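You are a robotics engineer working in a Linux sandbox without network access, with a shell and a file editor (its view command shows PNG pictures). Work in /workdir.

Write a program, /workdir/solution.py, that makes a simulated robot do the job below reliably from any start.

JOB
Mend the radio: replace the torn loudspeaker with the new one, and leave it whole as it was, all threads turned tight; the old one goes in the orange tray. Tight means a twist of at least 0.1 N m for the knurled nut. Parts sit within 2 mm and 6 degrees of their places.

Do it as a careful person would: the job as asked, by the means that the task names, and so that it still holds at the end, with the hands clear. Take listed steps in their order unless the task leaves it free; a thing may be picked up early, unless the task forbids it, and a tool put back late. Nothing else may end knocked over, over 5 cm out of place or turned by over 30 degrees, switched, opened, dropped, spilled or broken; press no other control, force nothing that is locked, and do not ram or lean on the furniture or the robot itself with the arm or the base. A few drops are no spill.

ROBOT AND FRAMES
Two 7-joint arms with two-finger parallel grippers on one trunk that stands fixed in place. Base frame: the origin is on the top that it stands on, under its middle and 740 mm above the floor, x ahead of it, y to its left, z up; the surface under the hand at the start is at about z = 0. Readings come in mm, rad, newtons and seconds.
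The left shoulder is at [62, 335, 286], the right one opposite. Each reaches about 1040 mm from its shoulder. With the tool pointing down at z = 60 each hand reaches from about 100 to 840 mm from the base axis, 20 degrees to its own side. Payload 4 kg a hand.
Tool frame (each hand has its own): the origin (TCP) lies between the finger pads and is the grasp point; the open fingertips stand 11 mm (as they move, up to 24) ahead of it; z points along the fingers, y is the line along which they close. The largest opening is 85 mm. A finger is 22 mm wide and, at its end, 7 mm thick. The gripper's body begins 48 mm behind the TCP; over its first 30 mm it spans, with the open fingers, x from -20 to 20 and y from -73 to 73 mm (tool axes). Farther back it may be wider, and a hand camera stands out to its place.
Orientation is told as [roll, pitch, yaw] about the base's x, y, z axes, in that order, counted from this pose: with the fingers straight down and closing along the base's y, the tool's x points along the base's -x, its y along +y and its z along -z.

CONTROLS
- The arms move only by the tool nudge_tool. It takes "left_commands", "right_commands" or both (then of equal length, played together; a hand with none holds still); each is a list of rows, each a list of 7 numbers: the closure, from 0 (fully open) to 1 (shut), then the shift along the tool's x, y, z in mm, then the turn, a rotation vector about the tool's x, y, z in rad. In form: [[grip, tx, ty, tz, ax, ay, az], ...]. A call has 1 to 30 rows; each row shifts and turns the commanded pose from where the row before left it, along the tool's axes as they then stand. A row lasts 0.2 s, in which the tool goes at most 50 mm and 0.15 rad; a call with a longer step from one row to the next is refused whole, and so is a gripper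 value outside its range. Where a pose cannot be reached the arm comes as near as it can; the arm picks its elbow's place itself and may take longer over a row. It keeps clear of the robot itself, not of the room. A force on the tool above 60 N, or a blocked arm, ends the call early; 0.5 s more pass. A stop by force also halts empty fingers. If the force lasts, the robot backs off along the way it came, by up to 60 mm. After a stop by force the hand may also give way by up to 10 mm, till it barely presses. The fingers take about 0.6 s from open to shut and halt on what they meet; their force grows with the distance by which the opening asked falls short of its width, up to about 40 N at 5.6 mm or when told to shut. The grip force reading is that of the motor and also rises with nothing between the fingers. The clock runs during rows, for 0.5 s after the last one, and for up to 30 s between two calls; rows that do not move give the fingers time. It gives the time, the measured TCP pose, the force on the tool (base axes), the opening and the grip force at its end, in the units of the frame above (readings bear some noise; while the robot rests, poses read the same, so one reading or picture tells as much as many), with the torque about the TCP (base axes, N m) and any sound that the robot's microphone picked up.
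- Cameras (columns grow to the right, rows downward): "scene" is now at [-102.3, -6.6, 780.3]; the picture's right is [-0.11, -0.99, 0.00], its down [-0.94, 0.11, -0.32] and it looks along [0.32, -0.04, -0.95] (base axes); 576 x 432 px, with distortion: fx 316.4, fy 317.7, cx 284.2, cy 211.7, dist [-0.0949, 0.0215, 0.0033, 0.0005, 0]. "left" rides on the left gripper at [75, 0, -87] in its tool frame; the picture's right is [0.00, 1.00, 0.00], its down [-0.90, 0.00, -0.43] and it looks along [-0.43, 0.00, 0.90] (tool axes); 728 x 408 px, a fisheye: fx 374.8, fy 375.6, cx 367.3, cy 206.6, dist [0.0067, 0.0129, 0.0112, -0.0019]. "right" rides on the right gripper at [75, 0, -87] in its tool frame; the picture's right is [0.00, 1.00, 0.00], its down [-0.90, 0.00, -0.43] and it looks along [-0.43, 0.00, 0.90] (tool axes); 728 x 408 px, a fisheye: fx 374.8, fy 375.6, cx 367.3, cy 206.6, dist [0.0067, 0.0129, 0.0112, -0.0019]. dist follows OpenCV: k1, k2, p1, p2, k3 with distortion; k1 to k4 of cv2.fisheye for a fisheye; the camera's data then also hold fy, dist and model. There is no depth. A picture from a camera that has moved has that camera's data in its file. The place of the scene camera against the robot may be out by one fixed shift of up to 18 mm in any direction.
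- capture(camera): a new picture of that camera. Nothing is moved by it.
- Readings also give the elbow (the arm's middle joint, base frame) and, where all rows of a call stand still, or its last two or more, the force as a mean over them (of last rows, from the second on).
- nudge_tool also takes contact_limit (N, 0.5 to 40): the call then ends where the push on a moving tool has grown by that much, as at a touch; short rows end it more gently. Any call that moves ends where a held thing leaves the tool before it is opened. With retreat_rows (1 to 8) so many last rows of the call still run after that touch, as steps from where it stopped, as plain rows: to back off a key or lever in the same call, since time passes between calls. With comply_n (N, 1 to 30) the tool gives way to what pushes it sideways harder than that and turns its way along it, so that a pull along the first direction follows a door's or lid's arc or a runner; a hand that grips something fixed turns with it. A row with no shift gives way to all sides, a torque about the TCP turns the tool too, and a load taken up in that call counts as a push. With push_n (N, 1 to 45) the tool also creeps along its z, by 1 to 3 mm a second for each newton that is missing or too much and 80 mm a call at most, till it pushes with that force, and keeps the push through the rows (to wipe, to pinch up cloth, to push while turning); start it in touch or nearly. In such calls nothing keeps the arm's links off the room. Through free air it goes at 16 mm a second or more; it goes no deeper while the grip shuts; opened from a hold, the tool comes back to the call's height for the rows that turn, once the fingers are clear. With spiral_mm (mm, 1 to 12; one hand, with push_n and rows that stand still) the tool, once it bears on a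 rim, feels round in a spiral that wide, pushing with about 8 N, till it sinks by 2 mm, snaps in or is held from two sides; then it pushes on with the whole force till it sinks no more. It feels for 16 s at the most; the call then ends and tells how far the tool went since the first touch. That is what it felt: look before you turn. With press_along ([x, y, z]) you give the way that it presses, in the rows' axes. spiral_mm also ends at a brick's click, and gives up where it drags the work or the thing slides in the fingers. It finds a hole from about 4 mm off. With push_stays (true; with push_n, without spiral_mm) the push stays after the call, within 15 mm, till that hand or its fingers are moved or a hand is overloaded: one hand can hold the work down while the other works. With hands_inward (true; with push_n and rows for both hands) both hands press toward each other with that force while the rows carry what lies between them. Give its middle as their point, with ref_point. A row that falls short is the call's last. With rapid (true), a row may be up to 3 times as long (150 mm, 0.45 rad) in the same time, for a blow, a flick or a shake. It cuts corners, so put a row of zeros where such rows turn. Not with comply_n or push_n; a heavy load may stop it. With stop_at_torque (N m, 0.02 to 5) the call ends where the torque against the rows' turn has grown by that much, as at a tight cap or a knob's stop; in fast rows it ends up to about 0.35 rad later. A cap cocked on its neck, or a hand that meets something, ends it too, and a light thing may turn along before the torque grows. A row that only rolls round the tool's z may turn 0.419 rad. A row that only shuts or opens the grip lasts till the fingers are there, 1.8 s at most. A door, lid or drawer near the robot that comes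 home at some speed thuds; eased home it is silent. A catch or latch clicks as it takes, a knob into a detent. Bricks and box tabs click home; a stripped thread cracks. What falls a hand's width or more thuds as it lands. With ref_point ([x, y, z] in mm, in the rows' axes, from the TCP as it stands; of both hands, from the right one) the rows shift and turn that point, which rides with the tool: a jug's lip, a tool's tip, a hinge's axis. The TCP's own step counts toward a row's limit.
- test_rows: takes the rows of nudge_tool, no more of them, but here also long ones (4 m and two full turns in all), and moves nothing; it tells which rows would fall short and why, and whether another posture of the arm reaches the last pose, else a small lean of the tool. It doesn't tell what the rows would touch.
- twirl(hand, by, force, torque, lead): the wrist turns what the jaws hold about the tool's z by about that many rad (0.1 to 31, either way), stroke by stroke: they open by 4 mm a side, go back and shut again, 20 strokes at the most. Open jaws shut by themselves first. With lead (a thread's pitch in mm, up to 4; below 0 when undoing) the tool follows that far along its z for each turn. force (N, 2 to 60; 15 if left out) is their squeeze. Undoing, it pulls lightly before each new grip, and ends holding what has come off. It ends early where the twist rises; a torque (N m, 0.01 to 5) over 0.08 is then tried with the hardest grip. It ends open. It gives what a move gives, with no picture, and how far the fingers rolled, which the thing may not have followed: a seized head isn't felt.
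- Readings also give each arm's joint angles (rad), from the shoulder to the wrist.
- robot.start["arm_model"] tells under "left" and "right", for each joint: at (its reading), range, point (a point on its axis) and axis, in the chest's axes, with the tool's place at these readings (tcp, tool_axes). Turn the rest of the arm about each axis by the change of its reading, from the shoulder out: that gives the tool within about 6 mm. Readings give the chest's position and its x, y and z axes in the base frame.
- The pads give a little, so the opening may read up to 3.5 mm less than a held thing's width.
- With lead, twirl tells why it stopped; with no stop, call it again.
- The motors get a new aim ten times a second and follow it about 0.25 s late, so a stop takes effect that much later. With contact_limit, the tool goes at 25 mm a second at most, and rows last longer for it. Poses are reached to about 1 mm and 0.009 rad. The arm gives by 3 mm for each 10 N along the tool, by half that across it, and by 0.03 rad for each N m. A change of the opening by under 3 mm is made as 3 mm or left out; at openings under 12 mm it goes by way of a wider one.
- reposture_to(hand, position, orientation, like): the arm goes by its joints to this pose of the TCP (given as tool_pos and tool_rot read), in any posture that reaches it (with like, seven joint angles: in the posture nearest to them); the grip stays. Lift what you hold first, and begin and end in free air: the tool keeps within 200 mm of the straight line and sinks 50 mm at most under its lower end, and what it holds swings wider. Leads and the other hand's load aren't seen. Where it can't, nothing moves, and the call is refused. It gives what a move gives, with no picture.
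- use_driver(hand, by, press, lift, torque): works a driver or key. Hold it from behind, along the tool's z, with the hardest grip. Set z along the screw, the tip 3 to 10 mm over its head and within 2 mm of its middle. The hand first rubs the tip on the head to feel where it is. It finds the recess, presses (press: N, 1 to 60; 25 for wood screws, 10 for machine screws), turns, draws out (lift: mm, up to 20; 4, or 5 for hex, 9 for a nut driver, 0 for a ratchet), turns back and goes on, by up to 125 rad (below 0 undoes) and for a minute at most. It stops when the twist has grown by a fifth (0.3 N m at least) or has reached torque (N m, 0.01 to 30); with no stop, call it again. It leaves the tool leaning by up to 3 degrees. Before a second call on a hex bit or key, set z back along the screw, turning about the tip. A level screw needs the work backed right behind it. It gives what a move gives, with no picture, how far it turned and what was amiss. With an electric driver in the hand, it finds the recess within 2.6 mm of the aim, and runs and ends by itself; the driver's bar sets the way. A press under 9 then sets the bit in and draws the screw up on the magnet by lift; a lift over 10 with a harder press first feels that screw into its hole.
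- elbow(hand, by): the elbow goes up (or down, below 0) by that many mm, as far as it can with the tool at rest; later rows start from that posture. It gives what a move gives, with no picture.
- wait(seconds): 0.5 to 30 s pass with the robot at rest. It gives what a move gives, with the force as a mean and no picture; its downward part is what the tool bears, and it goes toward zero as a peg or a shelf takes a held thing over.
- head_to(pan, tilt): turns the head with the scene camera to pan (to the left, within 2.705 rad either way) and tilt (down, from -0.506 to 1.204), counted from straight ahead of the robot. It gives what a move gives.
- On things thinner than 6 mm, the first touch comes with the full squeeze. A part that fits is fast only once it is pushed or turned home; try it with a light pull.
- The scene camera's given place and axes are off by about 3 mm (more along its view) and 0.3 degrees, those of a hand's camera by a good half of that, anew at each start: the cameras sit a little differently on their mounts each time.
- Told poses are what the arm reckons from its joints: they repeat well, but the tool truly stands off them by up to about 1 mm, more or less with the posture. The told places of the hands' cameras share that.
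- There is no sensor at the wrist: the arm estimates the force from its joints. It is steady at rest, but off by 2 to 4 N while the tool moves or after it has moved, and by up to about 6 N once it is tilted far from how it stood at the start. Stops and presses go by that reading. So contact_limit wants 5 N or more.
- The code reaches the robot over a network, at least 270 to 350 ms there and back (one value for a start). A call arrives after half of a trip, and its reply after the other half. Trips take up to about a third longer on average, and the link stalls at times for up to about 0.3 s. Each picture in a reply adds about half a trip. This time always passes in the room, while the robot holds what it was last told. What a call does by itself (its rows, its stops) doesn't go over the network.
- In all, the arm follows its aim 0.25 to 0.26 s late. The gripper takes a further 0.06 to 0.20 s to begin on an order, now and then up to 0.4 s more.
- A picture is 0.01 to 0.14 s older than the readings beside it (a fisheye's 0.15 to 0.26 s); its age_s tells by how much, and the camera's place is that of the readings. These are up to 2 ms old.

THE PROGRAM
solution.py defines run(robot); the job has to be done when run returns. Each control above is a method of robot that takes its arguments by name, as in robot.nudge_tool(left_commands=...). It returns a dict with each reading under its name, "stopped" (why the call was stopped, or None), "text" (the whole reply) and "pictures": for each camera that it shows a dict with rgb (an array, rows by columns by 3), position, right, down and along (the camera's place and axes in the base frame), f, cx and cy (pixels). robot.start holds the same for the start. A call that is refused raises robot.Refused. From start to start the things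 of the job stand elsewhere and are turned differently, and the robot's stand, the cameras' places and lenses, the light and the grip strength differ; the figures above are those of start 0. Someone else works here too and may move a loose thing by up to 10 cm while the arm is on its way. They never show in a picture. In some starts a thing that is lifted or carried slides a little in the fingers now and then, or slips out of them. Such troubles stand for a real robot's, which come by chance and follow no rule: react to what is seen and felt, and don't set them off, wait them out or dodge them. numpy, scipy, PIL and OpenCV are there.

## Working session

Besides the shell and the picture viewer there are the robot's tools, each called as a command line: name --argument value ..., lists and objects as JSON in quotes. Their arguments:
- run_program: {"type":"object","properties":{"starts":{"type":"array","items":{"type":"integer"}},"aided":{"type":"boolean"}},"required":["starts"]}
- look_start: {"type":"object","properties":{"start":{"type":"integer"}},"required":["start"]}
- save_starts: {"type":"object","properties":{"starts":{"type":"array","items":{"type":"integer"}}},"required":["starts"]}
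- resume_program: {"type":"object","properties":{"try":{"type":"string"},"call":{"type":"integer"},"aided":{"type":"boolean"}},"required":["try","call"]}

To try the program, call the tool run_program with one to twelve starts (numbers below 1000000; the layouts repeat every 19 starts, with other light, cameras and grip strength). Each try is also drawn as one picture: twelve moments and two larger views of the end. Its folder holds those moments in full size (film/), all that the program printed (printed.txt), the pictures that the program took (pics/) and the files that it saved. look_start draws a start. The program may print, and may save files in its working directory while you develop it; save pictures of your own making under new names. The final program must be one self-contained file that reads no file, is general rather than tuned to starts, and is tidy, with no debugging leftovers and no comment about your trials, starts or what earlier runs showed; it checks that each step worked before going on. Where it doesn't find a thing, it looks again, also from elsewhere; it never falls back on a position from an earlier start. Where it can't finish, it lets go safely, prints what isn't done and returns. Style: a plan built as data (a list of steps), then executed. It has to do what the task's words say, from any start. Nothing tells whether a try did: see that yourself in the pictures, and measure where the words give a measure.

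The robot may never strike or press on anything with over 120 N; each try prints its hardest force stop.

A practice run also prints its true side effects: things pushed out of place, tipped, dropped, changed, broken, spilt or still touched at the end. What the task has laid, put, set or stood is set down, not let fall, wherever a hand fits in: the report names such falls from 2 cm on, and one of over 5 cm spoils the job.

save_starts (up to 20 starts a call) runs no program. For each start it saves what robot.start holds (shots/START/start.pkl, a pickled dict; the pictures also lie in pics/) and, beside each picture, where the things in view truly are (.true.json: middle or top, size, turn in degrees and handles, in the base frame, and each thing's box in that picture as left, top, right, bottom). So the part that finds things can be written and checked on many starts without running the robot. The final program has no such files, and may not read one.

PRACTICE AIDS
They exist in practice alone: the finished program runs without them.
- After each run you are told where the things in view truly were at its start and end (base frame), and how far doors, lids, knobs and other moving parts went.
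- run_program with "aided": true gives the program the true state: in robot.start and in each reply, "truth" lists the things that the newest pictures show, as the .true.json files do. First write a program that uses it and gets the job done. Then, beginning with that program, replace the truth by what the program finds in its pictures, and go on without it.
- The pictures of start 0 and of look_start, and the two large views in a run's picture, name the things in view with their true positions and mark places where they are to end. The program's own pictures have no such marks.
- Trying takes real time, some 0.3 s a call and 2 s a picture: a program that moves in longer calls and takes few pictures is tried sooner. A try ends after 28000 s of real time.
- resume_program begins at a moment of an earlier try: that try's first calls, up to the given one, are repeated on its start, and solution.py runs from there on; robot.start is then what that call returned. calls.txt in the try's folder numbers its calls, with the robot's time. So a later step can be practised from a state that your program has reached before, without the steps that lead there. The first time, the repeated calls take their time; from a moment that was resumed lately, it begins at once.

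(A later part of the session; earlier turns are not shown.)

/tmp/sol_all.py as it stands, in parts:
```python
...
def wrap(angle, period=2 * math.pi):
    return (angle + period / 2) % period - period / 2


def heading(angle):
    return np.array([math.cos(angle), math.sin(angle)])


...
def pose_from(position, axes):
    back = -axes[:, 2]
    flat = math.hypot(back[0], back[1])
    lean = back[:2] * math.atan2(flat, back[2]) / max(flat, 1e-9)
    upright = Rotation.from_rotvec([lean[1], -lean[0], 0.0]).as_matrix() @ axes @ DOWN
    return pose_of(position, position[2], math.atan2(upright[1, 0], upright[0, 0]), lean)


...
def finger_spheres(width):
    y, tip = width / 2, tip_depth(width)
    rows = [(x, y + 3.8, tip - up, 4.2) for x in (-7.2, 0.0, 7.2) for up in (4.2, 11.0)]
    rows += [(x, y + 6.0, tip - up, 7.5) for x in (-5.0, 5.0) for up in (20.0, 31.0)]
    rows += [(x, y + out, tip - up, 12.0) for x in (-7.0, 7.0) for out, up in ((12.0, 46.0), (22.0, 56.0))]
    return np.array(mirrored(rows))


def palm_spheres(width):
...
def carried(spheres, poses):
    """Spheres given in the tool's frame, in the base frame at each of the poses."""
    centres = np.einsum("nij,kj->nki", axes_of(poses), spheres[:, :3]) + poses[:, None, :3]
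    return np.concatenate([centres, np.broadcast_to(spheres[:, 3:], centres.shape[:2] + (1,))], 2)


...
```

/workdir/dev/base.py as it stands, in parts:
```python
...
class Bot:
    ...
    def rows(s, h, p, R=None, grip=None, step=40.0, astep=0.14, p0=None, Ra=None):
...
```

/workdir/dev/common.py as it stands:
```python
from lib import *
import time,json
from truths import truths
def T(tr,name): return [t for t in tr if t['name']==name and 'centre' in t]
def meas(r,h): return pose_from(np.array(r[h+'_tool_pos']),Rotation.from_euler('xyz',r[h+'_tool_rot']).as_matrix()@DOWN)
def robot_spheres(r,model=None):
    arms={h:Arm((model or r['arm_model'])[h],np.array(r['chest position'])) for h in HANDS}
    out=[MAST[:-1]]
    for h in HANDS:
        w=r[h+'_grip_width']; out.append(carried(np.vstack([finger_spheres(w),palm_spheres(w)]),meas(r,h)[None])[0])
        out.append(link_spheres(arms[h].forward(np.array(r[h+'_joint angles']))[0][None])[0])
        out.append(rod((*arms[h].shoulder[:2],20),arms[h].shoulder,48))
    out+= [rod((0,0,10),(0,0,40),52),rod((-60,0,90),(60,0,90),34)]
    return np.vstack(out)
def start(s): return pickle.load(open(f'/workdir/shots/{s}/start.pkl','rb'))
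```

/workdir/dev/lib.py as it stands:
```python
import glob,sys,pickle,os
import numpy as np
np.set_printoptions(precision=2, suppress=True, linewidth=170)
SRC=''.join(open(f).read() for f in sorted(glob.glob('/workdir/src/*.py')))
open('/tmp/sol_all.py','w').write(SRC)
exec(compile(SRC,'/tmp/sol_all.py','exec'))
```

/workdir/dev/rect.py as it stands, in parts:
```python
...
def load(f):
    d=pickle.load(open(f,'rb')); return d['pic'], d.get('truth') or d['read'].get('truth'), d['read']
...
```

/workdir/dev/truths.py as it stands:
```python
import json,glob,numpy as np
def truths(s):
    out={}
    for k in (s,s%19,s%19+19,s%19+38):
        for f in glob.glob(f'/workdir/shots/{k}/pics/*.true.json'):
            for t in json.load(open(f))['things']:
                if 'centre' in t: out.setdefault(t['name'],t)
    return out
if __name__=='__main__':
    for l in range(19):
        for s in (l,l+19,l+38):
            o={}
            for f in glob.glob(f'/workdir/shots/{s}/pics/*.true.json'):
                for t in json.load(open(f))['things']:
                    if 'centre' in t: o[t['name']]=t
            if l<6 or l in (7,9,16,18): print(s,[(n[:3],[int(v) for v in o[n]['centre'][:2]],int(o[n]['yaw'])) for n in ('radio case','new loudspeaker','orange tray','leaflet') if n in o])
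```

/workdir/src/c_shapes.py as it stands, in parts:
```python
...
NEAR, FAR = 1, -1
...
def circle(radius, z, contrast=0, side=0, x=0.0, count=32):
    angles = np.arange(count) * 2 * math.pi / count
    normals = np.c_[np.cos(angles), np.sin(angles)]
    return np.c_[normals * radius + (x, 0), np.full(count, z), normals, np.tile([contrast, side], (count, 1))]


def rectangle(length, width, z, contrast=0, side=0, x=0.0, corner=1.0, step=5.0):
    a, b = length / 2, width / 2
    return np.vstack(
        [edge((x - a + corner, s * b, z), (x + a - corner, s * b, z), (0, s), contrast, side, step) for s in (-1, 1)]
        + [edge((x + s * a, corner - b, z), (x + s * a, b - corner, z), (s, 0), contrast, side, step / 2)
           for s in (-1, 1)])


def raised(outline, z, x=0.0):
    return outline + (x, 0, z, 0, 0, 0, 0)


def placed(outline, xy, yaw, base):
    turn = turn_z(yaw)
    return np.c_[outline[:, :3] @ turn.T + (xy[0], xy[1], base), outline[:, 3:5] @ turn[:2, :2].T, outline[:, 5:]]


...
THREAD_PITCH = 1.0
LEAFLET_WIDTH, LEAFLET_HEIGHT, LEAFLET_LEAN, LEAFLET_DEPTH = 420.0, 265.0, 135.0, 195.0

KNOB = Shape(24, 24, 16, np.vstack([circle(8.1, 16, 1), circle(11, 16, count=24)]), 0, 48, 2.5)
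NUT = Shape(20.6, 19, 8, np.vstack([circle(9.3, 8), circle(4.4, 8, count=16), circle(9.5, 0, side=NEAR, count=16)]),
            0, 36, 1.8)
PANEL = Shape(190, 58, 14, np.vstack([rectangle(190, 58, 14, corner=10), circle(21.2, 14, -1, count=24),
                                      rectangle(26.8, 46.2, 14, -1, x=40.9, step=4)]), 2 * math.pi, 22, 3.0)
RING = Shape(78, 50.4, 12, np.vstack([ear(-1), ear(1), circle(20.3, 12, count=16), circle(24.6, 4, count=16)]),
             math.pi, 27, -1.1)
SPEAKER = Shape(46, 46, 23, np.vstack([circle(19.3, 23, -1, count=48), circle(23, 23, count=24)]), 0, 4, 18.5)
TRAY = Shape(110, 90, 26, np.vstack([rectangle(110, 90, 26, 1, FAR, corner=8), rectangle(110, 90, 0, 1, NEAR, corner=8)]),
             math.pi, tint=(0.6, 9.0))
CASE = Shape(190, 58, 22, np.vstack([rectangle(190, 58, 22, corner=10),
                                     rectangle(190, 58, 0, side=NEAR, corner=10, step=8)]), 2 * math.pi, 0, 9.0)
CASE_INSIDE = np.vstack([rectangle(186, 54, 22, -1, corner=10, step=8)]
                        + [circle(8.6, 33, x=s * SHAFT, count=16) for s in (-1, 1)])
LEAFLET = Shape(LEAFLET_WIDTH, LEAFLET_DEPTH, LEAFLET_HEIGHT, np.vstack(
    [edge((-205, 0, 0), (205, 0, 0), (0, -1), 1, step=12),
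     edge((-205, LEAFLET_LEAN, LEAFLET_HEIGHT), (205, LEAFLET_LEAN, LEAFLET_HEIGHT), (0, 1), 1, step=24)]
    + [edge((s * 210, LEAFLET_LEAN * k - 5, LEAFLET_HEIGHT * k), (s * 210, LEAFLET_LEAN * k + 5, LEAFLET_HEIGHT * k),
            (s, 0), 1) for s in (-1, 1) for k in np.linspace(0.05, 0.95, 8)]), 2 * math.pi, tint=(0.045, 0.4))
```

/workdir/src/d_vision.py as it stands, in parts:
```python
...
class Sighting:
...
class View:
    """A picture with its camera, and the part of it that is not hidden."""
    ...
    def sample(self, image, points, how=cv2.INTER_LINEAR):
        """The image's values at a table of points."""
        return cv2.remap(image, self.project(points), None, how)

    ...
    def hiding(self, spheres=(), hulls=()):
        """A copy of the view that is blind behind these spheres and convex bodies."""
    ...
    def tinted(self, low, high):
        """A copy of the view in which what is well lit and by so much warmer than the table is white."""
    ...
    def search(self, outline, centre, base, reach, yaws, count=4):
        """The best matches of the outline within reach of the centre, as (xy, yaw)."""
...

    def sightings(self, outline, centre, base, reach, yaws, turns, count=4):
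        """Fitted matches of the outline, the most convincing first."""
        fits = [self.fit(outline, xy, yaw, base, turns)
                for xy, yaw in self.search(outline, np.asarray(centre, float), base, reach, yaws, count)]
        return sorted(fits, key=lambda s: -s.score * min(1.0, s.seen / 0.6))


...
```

```bash
cd /workdir; python - <<'E'
s=open('src/c_shapes.py').read()
s=s.replace("420.0, 265.0, 135.0, 195.0","420.0, 265.0, 157.0, 195.0")
s=s.replace("rectangle(110, 90, 26, 1, FAR, corner=8), rectangle(110, 90, 0, 1, NEAR, corner=8)","rectangle(110, 90, 26, 0, FAR, corner=8), rectangle(110, 90, 0, 0, NEAR, corner=8)")
s=s.replace("(0, -1), 1, step=12)","(0, -1), step=12)").replace("(0, 1), 1, step=24)","(0, 1), step=24)").replace("(s, 0), 1) for s in (-1, 1) for k","(s, 0)) for s in (-1, 1) for k")
open('src/c_shapes.py','w').write(s)
s=open('src/d_vision.py').read()
i=s.index("    def sightings("); j=s.index("RIM = ")
s=s[:i]+'''    def best_match(self, outline, tint, centre, base, reach, yaws, turns):
        """The most convincing fit of the outline within reach of the centre."""
        view, pattern = self, outline
        if tint:
            view, pattern = self.tinted(*tint), outline * (1, 1, 1, 1, 1, 0, 1) + (0, 0, 0, 0, 0, 1, 0)
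        fits = [self.fit(outline, xy, yaw, base, turns)
                for xy, yaw in view.search(pattern, np.asarray(centre, float), base, reach, yaws)]
        for fit in fits if tint else ():
            points = placed(outline, fit.xy, fit.yaw, base)[None, :, :3]
            points = 0.8 * points + 0.2 * points.mean(1)
            inside = self.sample(view.rgb, points)[self.sample(self.clear, points, cv2.INTER_NEAREST) > 0]
            fit.score *= np.sum(inside > 110) / max(inside.size, 1)
        fits.append(Sighting(np.asarray(centre, float), yaws[0], base, 0.0, 0.0))
        return max(fits, key=lambda fit: fit.score * min(1.0, fit.seen / 0.6))


'''+s[j:]
open('src/d_vision.py','w').write(s)
E
cat > dev/v1.py <<'E'
from common import *
RADIO=np.vstack([raised(PANEL.outline,22)]+[raised(circle(11,16,count=12),48,s*70) for s in (-1,1)])
for s in range(57):
    r=start(s); tr=truths(s)
    v=View(r['pictures']['scene'],np.zeros(3)).hiding(robot_spheres(r)); t0=time.process_time(); line=f'{s%19:2d} '
    lf=sorted([v.best_match(LEAFLET.outline,LEAFLET.tint,(x,0),0,220,np.radians(np.arange(-30,31,3)+a),True) for x,a in ((330,-90),(-150,90))],key=lambda f:-f.score*f.seen)
    L=lf[0]; t=tr.get('leaflet'); 
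    c=L.xy+heading(L.yaw+math.pi/2)*96.5
    line+=f'leaf {math.degrees(L.yaw):4.0f} {L.score:.2f}/{lf[1].score:.2f} seen {L.seen:.2f} '+(f'err {(c-t["centre"][:2]).round()}' if t else str(L.xy.round()))
    hull=placed(np.array([[x,y,z,0,0,0,0] for x in (-210,210) for y,z in ((0,0),(157,265))],float),L.xy,L.yaw,0)[:,:3]
    tb=v.tinted(-0.12,0.06); g=np.stack(np.meshgrid(np.arange(-200,600,5.),np.arange(-250,250,5.),[0.0],indexing='ij'),-1)[:,:,0]
    cl=v.sample(v.clear,g,cv2.INTER_NEAREST)>0; rows=g[:,0,0][((tb.sample(tb.rgb,g)[...,0]>150)&cl).sum(1)>np.maximum(0.3*cl.sum(1),8)]
    line+=f' tb {rows.min() if L.xy[0]>0 else rows.max():.0f}'
    v=v.hiding(hulls=[hull])
    for name,o,yaws,turns in (('orange tray',TRAY.outline,np.radians(np.arange(0,180,6)),True),('radio case',RADIO,np.radians(np.arange(0,360,4)),True),('new loudspeaker',SPEAKER.outline,[0],False)):
        a=v.best_match(o,TRAY.tint if name[0]=='o' else (),(130,0),0,340,yaws,turns); t=tr.get(name)
        line+=f' | {name[:3]} {a.score:.2f} '+(f'{(a.xy-t["centre"][:2]).round()}'+(f' {wrap(math.degrees(a.yaw)-t["yaw"],360 if name[0]=="r" else 180):.0f}' if turns else '') if t else str(a.xy.round()))
        if name[0]!='n':
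            l,w,h=(190,58,36) if name[0]=='r' else (110,90,26)
            v=v.hiding(hulls=[placed(np.array([[x*l/2,y*w/2,z,0,0,0,0] for x in (-1,1) for y in (-1,1) for z in (0,h)],float),a.xy,a.yaw,0)[:,:3]])
    print(line)
E
cd dev; python v1.py | sort -n -s -k1,1
```

```text
 0 leaf  -87 0.75/0.04 seen 0.93 err [0. 3.] tb -115 | ora 0.92 [-4. -6.] 1 | rad 0.78 [-2. -4.] 0 | new 0.73 [-3. -1.]
 0 leaf  -87 0.64/0.03 seen 0.80 err [9. 8.] tb -105 | ora 0.81 [3. 1.] 0 | rad 0.79 [6. 1.] 0 | new 0.72 [6. 5.]
 0 leaf  -87 0.57/0.01 seen 0.98 err [8. 5.] tb -105 | ora 0.85 [ 4. -0.] 0 | rad 0.77 [ 5. -0.] 0 | new 0.75 [6. 2.]
 1 leaf  -80 0.75/0.04 seen 1.00 err [12.  8.] tb -50 | ora 0.89 [ 8. -1.] 0 | rad 0.74 [8. 1.] 1 | new 0.72 [7. 5.]
 1 leaf  -80 0.65/0.04 seen 1.00 err [10.  5.] tb -50 | ora 0.84 [ 6. -1.] 1 | rad 0.78 [7. 0.] 0 | new 0.73 [7. 4.]
 1 leaf  -80 0.79/0.04 seen 1.00 err [5. 6.] tb -60 | ora 0.92 [ 1. -1.] 0 | rad 0.76 [2. 1.] 0 | new 0.75 [2. 5.]
 2 leaf  -95 0.75/0.03 seen 1.00 err [12.  8.] tb -105 | ora 0.91 [4. 0.] -0 | rad 0.77 [7. 1.] 1 | new 0.76 [6. 7.]
 2 leaf  -94 0.73/0.06 seen 1.00 err [6. 7.] tb -110 | ora 0.92 [-0. -1.] -0 | rad 0.78 [1. 0.] 1 | new 0.74 [1. 5.]
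 2 leaf  -94 0.61/0.06 seen 1.00 err [ 7. -4.] tb -105 | ora 0.86 [ 2. -2.] -0 | rad 0.82 [ 4. -2.] 1 | new 0.74 [3. 0.]
 3 leaf  -88 0.62/0.01 seen 0.94 err [3. 7.] tb -60 | ora 0.86 [-2.  1.] -0 | rad 0.82 [-1.  2.] 0 | new 0.75 [-0.  5.]
 3 leaf  -89 0.75/0.02 seen 0.92 err [11.  1.] tb -55 | ora 0.91 [5. 6.] -0 | rad 0.76 [6. 7.] -0 | new 0.78 [ 9. 12.]
 3 leaf  -89 0.68/0.03 seen 0.90 err [ 6. -4.] tb -55 | ora 0.86 [0. 1.] -1 | rad 0.82 [2. 2.] -0 | new 0.76 [6. 4.]
 4 leaf  -88 0.58/0.02 seen 1.00 err [5. 4.] tb -55 | ora 0.84 [2. 4.] 0 | rad 0.82 [2. 3.] 0 | new 0.75 [4. 4.]
 4 leaf  -87 0.75/0.02 seen 1.00 err [15.  1.] tb -50 | ora 0.90 [ 9. -5.] -0 | rad 0.80 [ 9. -3.] 1 | new 0.79 [10.  0.]
 4 leaf  -88 0.63/0.02 seen 0.95 err [11.  2.] tb -50 | ora 0.82 [ 5. -0.] -0 | rad 0.81 [6. 0.] 0 | new 0.73 [9. 2.]
 5 leaf  -85 0.63/0.02 seen 0.93 err [7. 3.] tb -55 | ora 0.81 [ 4. -2.] -0 | rad 0.86 [ 2. -2.] 0 | new 0.75 [ 2. -2.]
 5 leaf  -86 0.63/0.03 seen 1.00 err [8. 9.] tb -55 | ora 0.81 [4. 5.] -0 | rad 0.84 [4. 6.] -0 | new 0.77 [3. 6.]
 5 leaf  -86 0.76/0.02 seen 0.94 err [12.  3.] tb -55 | ora 0.90 [ 8. -4.] -0 | rad 0.78 [ 7. -1.] 0 | new 0.73 [ 6. -0.]
 6 leaf  -91 0.58/0.03 seen 0.92 err [-5.  3.] tb -65 | ora 0.84 [-9.  3.] 0 | rad 0.84 [-8.  3.] 1 | new 0.65 [-8.  3.]
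 6 leaf  -92 0.65/0.03 seen 1.00 err [-0. -4.] tb -65 | ora 0.89 [-5. -0.] 0 | rad 0.81 [-5.  1.] 0 | new 0.70 [-5.  1.]
 6 leaf  -92 0.73/0.02 seen 0.98 err [16.  9.] tb -50 | ora 0.86 [9. 2.] 0 | rad 0.72 [11.  5.] 1 | new 0.72 [9. 5.]
 7 leaf   84 0.60/0.04 seen 0.67 [-102. -144.] tb 215 | ora 0.93 [  1. 166.] | rad 0.76 [ 6. -2.] -1 | new 0.79 [ 1. -7.]
 7 leaf   84 0.69/0.04 seen 0.60 [-102. -133.] tb 215 | ora 0.93 [  0. 163.] | rad 0.72 [ 5. -5.] -1 | new 0.80 [-0. -9.]
 7 leaf   84 0.69/0.04 seen 0.69 [-101. -143.] tb 215 | ora 0.92 [  0. 163.] | rad 0.81 [ 5. -3.] -1 | new 0.78 [ 1. -7.]
 8 leaf  -91 0.57/0.01 seen 0.89 err [10.  6.] tb -50 | ora 0.89 [5. 3.] 0 | rad 0.85 [6. 3.] -0 | new 0.76 [6. 6.]
 8 leaf  -91 0.62/0.01 seen 0.99 err [ 6. -2.] tb -55 | ora 0.83 [ 2. -3.] -0 | rad 0.85 [ 3. -4.] -0 | new 0.74 [ 4. -2.]
 8 leaf  -90 0.60/0.03 seen 1.00 err [ 4. -1.] tb -55 | ora 0.89 [ 1. -4.] 0 | rad 0.84 [ 1. -4.] -0 | new 0.75 [ 1. -3.]
 9 leaf   90 0.60/0.06 seen 0.76 [-67.  30.] tb 310 | ora 0.84 [-1.  5.] 1 | rad 0.77 [3. 5.] -1 | new 0.76 [0. 5.]
 9 leaf   90 0.52/0.16 seen 0.49 [-69.  24.] tb 310 | ora 0.85 [-4.  0.] -0 | rad 0.80 [0. 2.] -1 | new 0.72 [-2.  1.]
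 9 leaf   90 0.54/0.18 seen 0.75 [-69.  14.] tb 310 | ora 0.44 [-2.  2.] 0 | rad 0.80 [1. 3.] -0 | new 0.76 [-3.  1.]
10 leaf  -99 0.75/0.02 seen 0.92 err [ 8. -3.] tb -55 | ora 0.89 [3. 0.] 0 | rad 0.78 [3. 2.] 1 | new 0.76 [4. 6.]
10 leaf  -99 0.66/0.01 seen 0.92 err [14. -5.] tb -50 | ora 0.87 [ 9. -2.] 0 | rad 0.75 [ 9. -1.] 1 | new 0.74 [10.  3.]
10 leaf  -99 0.62/0.00 seen 0.99 err [5. 2.] tb -55 | ora 0.87 [1. 6.] 1 | rad 0.79 [1. 5.] 1 | new 0.76 [3. 8.]
11 leaf  -85 0.65/0.03 seen 0.93 err [7. 2.] tb -55 | ora 0.85 [ 3. -1.] 0 | rad 0.80 [ 4. -2.] 0 | new 0.76 [5. 1.]
11 leaf  -86 0.72/0.02 seen 0.92 err [20. -2.] tb -50 | ora 0.95 [11.  4.] -0 | rad 0.69 [12.  6.] 0 | new 0.75 [15. 12.]
11 leaf  -85 0.65/0.03 seen 0.92 err [14. -3.] tb -50 | ora 0.91 [ 8. -0.] 1 | rad 0.81 [9. 0.] 0 | new 0.80 [9. 5.]
12 leaf  -82 0.56/0.03 seen 0.92 err [10. -6.] tb -55 | ora 0.94 [ 3. -0.] 0 | rad 0.75 [4. 3.] 1 | new 0.75 [3. 6.]
12 leaf  -82 0.72/0.02 seen 0.92 err [4. 4.] tb -60 | ora 0.85 [-0. -1.] 0 | rad 0.79 [1. 1.] 1 | new 0.75 [0. 4.]
12 leaf  -82 0.64/0.03 seen 0.98 err [8. 7.] tb -55 | ora 0.85 [4. 2.] 0 | rad 0.77 [5. 4.] 0 | new 0.74 [4. 6.]
13 leaf  -86 0.62/0.01 seen 1.00 err [8. 4.] tb -55 | ora 0.84 [4. 2.] 0 | rad 0.84 [5. 2.] 0 | new 0.73 [5. 3.]
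13 leaf  -87 0.61/0.03 seen 1.00 err [4. 7.] tb -55 | ora 0.88 [0. 7.] 0 | rad 0.82 [2. 6.] 0 | new 0.72 [2. 8.]
13 leaf  -87 0.65/0.03 seen 1.00 err [5. 3.] tb -60 | ora 0.84 [-1.  1.] -0 | rad 0.82 [2. 1.] -0 | new 0.73 [2. 4.]
14 leaf  -96 0.66/0.03 seen 0.92 err [9. 2.] tb -55 | ora 0.86 [ 3. -2.] 0 | rad 0.82 [ 4. -1.] 1 | new 0.72 [ 3. -1.]
14 leaf  -97 0.36/0.02 seen 0.94 err [2. 3.] tb -60 | ora 0.85 [-2.  8.] 0 | rad 0.76 [-0.  8.] 0 | new 0.74 [-1.  9.]
14 leaf  -97 0.63/0.04 seen 0.90 err [7. 1.] tb -55 | ora 0.90 [2. 6.] 0 | rad 0.84 [2. 7.] 1 | new 0.73 [1. 7.]
15 leaf  -89 0.76/0.04 seen 0.90 err [20.  9.] tb -50 | ora 0.93 [13.  4.] 1 | rad 0.77 [11.  6.] 1 | new 0.75 [15.  7.]
15 leaf  -89 0.66/0.15 seen 0.92 err [6. 3.] tb -60 | ora 0.82 [ 1. -2.] -0 | rad 0.83 [-0.  1.] 0 | new 0.73 [2. 1.]
15 leaf  -89 0.68/0.21 seen 0.90 err [ 6. -2.] tb -60 | ora 0.94 [-1.  5.] 1 | rad 0.76 [-3.  7.] 1 | new 0.78 [1. 9.]
16 leaf   90 0.52/0.09 seen 0.76 [-67.  -4.] tb 310 | ora 0.61 [ 94. 130.] | rad 0.85 [1. 4.] 0 | new 0.78 [-1.  2.]
16 leaf   90 0.61/0.10 seen 0.63 [-68.  -8.] tb 315 | ora 0.69 [ 97. 127.] | rad 0.76 [ 3. -1.] 0 | new 0.78 [-0. -3.]
16 leaf   90 0.59/0.07 seen 0.72 [-62.  -7.] tb 315 | ora 0.70 [100. 129.] | rad 0.77 [8. 3.] 0 | new 0.79 [ 6. -1.]
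17 leaf  -89 0.60/0.03 seen 1.00 err [12. -4.] tb -50 | ora 0.85 [ 6. -1.] 0 | rad 0.82 [8. 1.] 0 | new 0.73 [6. 2.]
17 leaf  -89 0.59/0.02 seen 0.93 err [ 6. -1.] tb -55 | ora 0.84 [0. 3.] -0 | rad 0.82 [3. 4.] 0 | new 0.70 [2. 6.]
17 leaf  -89 0.77/0.02 seen 0.87 err [9. 7.] tb -55 | ora 0.91 [2. 2.] -0 | rad 0.79 [5. 3.] 0 | new 0.77 [4. 7.]
18 leaf   90 0.54/0.17 seen 0.55 [-127.  135.] tb 265 | ora 0.84 [2. 2.] 0 | rad 0.79 [7. 2.] -0 | new 0.78 [ 3. -2.]
18 leaf   90 0.75/0.05 seen 0.52 [-126.  129.] tb 265 | ora 0.75 [-3.  1.] 1 | rad 0.77 [7. 6.] -0 | new 0.73 [3. 2.]
18 leaf   90 0.72/0.07 seen 0.70 [-128.  141.] tb 260 | ora 0.80 [-1.  6.] 0 | rad 0.80 [4. 8.] -1 | new 0.78 [1. 4.]
```

```bash
cd /workdir; sed -i 's/tint=(0.6, 9.0)/tint=(0.45, 9.0)/' src/c_shapes.py; cat > dev/v4.py <<'E'
from common import *
rng=np.random.default_rng(0); res={}
for f in sorted(glob.glob('/workdir/runs/01[2-9]_start0/*.pkl')+glob.glob('/workdir/runs/00[3-9]*/[kgnr]*.pkl')):
    d=pickle.load(open(f,'rb')); pic=d['pic']; tr=d.get('truth') or d['read'].get('truth')
    if pic['model']!='fisheye' or not tr: continue
    v=View(pic,np.zeros(3))
    A=v.axes@np.array([[0,1,0],[-0.9,0,-0.43],[-0.43,0,0.9]]); tcp=v.origin-A@[75,0,-87]
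    held=[t for t in tr if 'centre' in t and np.linalg.norm(np.array(t['centre'])-tcp)<35 and t['foot_top_z'][0]>55]
    w=held[0]['size'][1] if held else 65
    pose=pose_from(tcp,Rotation.from_matrix(A).as_matrix())
    v=v.hiding(carried(np.vstack([finger_spheres(w),palm_spheres(w)]),pose[None])[0])
    case=T(tr,'radio case'); pan=T(tr,'radio front panel')
    closed=case and pan and abs(pan[0]['foot_top_z'][0]-22)<2
    for t in tr:
        if 'centre' not in t: continue
        n=t['name']; sh={'radio knob':KNOB,'knurled nut':NUT,'radio front panel':PANEL,'clamp ring':RING,'new loudspeaker':SPEAKER,'radio case':CASE}.get(n)
        if sh is None or t['tilt']>3 or np.linalg.norm(np.array(t['centre'][:2])-tcp[:2])>(90 if sh.length>100 else 50): continue
        if closed and (sh in (CASE,RING) or (sh is NUT and t['foot_top_z'][0]<45 and t['foot_top_z'][0]>30)): continue
        o=np.vstack([CASE.outline,CASE_INSIDE]) if sh is CASE else sh.outline
        yaw=math.radians(t['yaw']); g=np.array(t['centre'][:2])+rng.uniform(-4,4,2); t0=time.process_time()
        a=v.best_match(o,(),g,t['foot_top_z'][0],12,yaw+np.radians(np.arange(-6,7,2)+0.7) if sh.period else [0],bool(sh.period))
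        b=v.fit(o,a.xy,a.yaw,a.base,bool(sh.period),True)
        neg=v.best_match(o,(),g+rng.choice([-1,1],2)*(28 if sh.length<100 else 25),t['foot_top_z'][0],12,yaw+np.radians(np.arange(-6,7,2)+0.7) if sh.period else [0],bool(sh.period))
        e=A.T@np.r_[a.xy-t['centre'][:2],0]
        res.setdefault(n,[]).append(f"{f[14:17]}/{f.split('/')[-1][:-4]:3s} z{t['foot_top_z'][0]:3.0f} {'H' if t in held else ' '} e{e[:2].round(1)} y{math.degrees(wrap(a.yaw-yaw)) if sh.period else 0:.1f} s{a.score:.2f} v{a.seen:.2f} dz{b.base-a.base:.1f} neg{neg.score:.2f}")
for n,l in res.items():
    print(n)
    for i in range(0,min(len(l),28),2): print('   ',' | '.join(l[i:i+2]))
E
cd dev; python v4.py
```

```text
radio front panel
    003/r0  z 22   e[ 0.9 -0.6] y-0.2 s0.89 v1.00 dz-0.3 neg0.14 | 003/r1  z 22   e[ 0.9 -0.3] y-0.3 s0.77 v1.00 dz-0.2 neg0.18
    003/r2  z 22   e[1.  0.1] y-0.4 s0.76 v0.99 dz-0.8 neg0.18 | 003/r3  z 22   e[ 0.6 -0.3] y-0.3 s0.80 v1.00 dz-0.2 neg0.00
    003/r4  z 22   e[1.1 0. ] y-0.3 s0.74 v1.00 dz-0.6 neg0.13 | 003/r5  z 22   e[ 1.  -0.7] y-0.3 s0.68 v0.76 dz-0.4 neg0.13
    004/k0  z 22   e[ 3.5 -3.2] y-0.5 s0.61 v0.99 dz1.0 neg0.21 | 004/k1  z 22   e[ 3.8 -2.5] y-0.5 s0.63 v0.99 dz0.8 neg0.23
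    004/k2  z 22   e[ 3.9 -2.4] y-0.6 s0.69 v1.00 dz0.7 neg0.20 | 006/k1  z 22   e[ 0.9 -0.3] y-0.2 s0.67 v0.43 dz0.1 neg0.00
    007/g1  z 22   e[ 1.5 -1.4] y0.1 s0.80 v1.00 dz2.5 neg0.29 | 008/k2  z 22   e[ 5.1 -0.1] y0.3 s0.63 v0.49 dz-0.1 neg0.46
    008/k3  z 22   e[ 4.6 -0.3] y0.3 s0.57 v0.57 dz1.8 neg0.00 | 008/k4  z 22   e[3.3 1.8] y0.5 s0.32 v0.97 dz-2.2 neg0.18
    009/n0  z 22   e[ 2.1 -0.8] y-0.0 s0.82 v0.73 dz-0.5 neg0.17 | 009/n1  z 22   e[ 1.2 -0.6] y0.1 s0.61 v0.68 dz-1.1 neg0.12
    012/n3  z 22   e[0.2 0.4] y-0.3 s0.84 v0.98 dz-0.3 neg0.18 | 012/n4  z 22   e[ 2.4 -0.5] y-0.3 s0.76 v0.77 dz-0.6 neg0.17
    012/n5  z 22   e[0.6 0.1] y-0.2 s0.83 v1.00 dz-0.5 neg0.13 | 012/p0  z 22   e[-0.3  0.8] y0.3 s0.73 v0.92 dz-1.6 neg0.14
    012/p1  z 22   e[0.1 0.5] y0.7 s0.50 v0.79 dz-1.7 neg0.16 | 012/p2  z 88 H e[0.5 0.9] y0.8 s0.50 v0.72 dz-1.9 neg0.16
    014/b10 z 22   e[0.4 0.9] y-0.2 s0.66 v0.92 dz-1.9 neg0.16 | 014/b8  z  0   e[1.5 2. ] y0.0 s0.81 v0.92 dz-1.8 neg0.12
    014/b9  z 66 H e[-0.3 -0. ] y0.1 s0.70 v0.75 dz-0.9 neg0.13 | 015/c2  z 22   e[0.5 0.4] y-0.3 s0.67 v0.92 dz-2.0 neg0.10
    015/c3  z 22   e[0.8 0.9] y-0.3 s0.59 v0.97 dz-2.2 neg0.13 | 015/c4  z 22   e[1.4 1.3] y0.2 s0.60 v0.96 dz-1.6 neg0.00
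radio knob
    003/r2  z 48   e[-0.  -0.5] y0.0 s0.69 v1.00 dz-0.5 neg0.22 | 003/r3  z 48   e[-0.4 -0.5] y0.0 s0.61 v1.00 dz-0.8 neg0.10
    003/r4  z 48   e[ 0.  -0.5] y0.0 s0.60 v1.00 dz-1.4 neg0.12 | 003/r5  z 48   e[-0.  -0.6] y0.0 s0.69 v1.00 dz-1.0 neg0.33
    004/k0  z 48   e[ 2.8 -1.4] y0.0 s0.61 v1.00 dz-0.8 neg0.37 | 004/k1  z 48   e[ 3.2 -1.1] y0.0 s0.57 v1.00 dz-1.0 neg0.36
    004/k2  z 48   e[ 3.3 -1.2] y0.0 s0.59 v1.00 dz-0.3 neg0.53 | 006/k1  z 48   e[ 1.7 -0.7] y0.0 s0.55 v1.00 dz-2.4 neg0.20
    007/g1  z 48   e[ 1.5 -1.1] y0.0 s0.73 v1.00 dz19.8 neg0.19 | 008/k2  z 68 H e[2.  1.7] y0.0 s0.54 v0.96 dz-1.6 neg0.29
    008/k3  z 99 H e[1.5 0.8] y0.0 s0.66 v0.96 dz-0.8 neg0.33 | 008/k4  z 48   e[2.6 1.2] y0.0 s0.43 v1.00 dz-3.3 neg0.22
    017/d3  z 74 H e[0.3 0.5] y0.0 s0.59 v0.93 dz-2.7 neg0.34
radio case
    012/i0  z  0   e[-2.1  1. ] y0.1 s0.49 v1.00 dz-2.5 neg0.16 | 012/i1  z  0   e[ 0.7 -2.5] y0.1 s0.48 v1.00 dz-2.5 neg0.15
    012/p2  z  0   e[-1.4  0.3] y0.9 s0.23 v0.88 dz-1.7 neg0.24 | 013/a0  z  0   e[-1.   0.9] y0.4 s0.45 v0.88 dz-2.4 neg0.15
    013/a1  z  0   e[-2.   0.9] y0.3 s0.47 v0.72 dz-2.3 neg0.20 | 013/a2  z  0   e[-1.8  1. ] y0.2 s0.46 v0.72 dz-2.4 neg0.19
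    013/a3  z  0   e[1.1 0.9] y0.4 s0.36 v0.88 dz-3.0 neg0.19 | 013/a5  z  0   e[0.1 1. ] y0.3 s0.42 v0.88 dz-2.7 neg0.16
    013/a6  z  0   e[ 0.5 -2.4] y0.2 s0.46 v0.96 dz-2.6 neg0.21 | 013/a7  z  0   e[-0.3  0.9] y0.2 s0.45 v0.69 dz-2.2 neg0.22
    013/a8  z  0   e[0.1 1.1] y0.2 s0.39 v0.88 dz-2.6 neg0.21 | 014/b0  z  0   e[-0.4  0.7] y0.3 s0.40 v0.88 dz-3.1 neg0.19
    014/b1  z  0   e[0.3 0.9] y0.3 s0.44 v0.92 dz-2.6 neg0.26 | 014/b3  z  0   e[1.5 0.4] y0.1 s0.46 v0.88 dz-2.9 neg0.21
    014/b4  z  0   e[1.7 1.1] y0.2 s0.48 v0.88 dz-2.9 neg0.25 | 014/b6  z  0   e[-0.1  1.1] y0.2 s0.38 v0.88 dz-3.0 neg0.31
    014/b7  z  0   e[-0.8  1.1] y0.2 s0.50 v0.88 dz-2.7 neg0.23 | 014/b9  z  0   e[-3.8 -0.2] y2.4 s0.18 v0.88 dz-0.6 neg0.27
clamp ring
    012/i0  z 27   e[-0.3  0.4] y-0.3 s0.52 v1.00 dz-2.2 neg0.28 | 012/i1  z 27   e[ 1.3 -0.7] y-0.1 s0.62 v1.00 dz-1.9 neg0.20
    012/p2  z 27   e[ 0.2 -0.2] y1.1 s0.28 v1.00 dz-0.9 neg0.18 | 013/a0  z 27   e[-0.6  0.4] y-0.1 s0.59 v1.00 dz-1.7 neg0.25
    013/a1  z 27   e[-0.5  0.2] y0.1 s0.55 v1.00 dz-1.7 neg0.26 | 013/a2  z 27   e[-0.2  0.2] y-0.0 s0.56 v1.00 dz-1.9 neg0.33
    013/a3  z 80 H e[ 0.4 -0. ] y0.1 s0.60 v0.98 dz-0.6 neg0.27 | 013/a4  z  0   e[-1.   0.4] y0.1 s0.67 v1.00 dz-2.6 neg0.19
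    014/b5  z  0   e[-0.6  0.3] y0.5 s0.54 v1.00 dz-1.9 neg0.16
knurled nut
    012/n3  z 80 H e[0.1 0.5] y0.0 s0.55 v0.91 dz2.8 neg0.28 | 012/n4  z  0   e[ 3.2 -0.3] y0.0 s0.63 v1.00 dz-5.4 neg0.29
    015/c2  z  0   e[0.6 1.9] y0.0 s0.84 v1.00 dz1.1 neg0.27 | 015/c3  z 65 H e[ 2.3 -0.7] y0.0 s0.73 v0.89 dz-0.3 neg0.27
new loudspeaker
    014/b10 z  4   e[-7.5  0.5] y0.0 s0.37 v1.00 dz-2.8 neg0.22 | 014/b2  z  0   e[-0.4 -1. ] y0.0 s0.85 v1.00 dz-0.3 neg0.16
    014/b3  z 59 H e[-0.7  0.4] y0.0 s0.63 v0.99 dz0.8 neg0.13 | 014/b4  z  4   e[ 0.1 -0.1] y0.0 s0.85 v1.00 dz-0.0 neg0.16
    014/b6  z  4   e[ 0.1 -0.1] y0.0 s0.53 v1.00 dz-0.8 neg0.24 | 014/b7  z  4   e[-0.3 -0.2] y0.0 s0.45 v1.00 dz1.0 neg0.15
    014/b9  z  4   e[-7.1  0.6] y0.0 s0.22 v1.00 dz0.7 neg0.22
```

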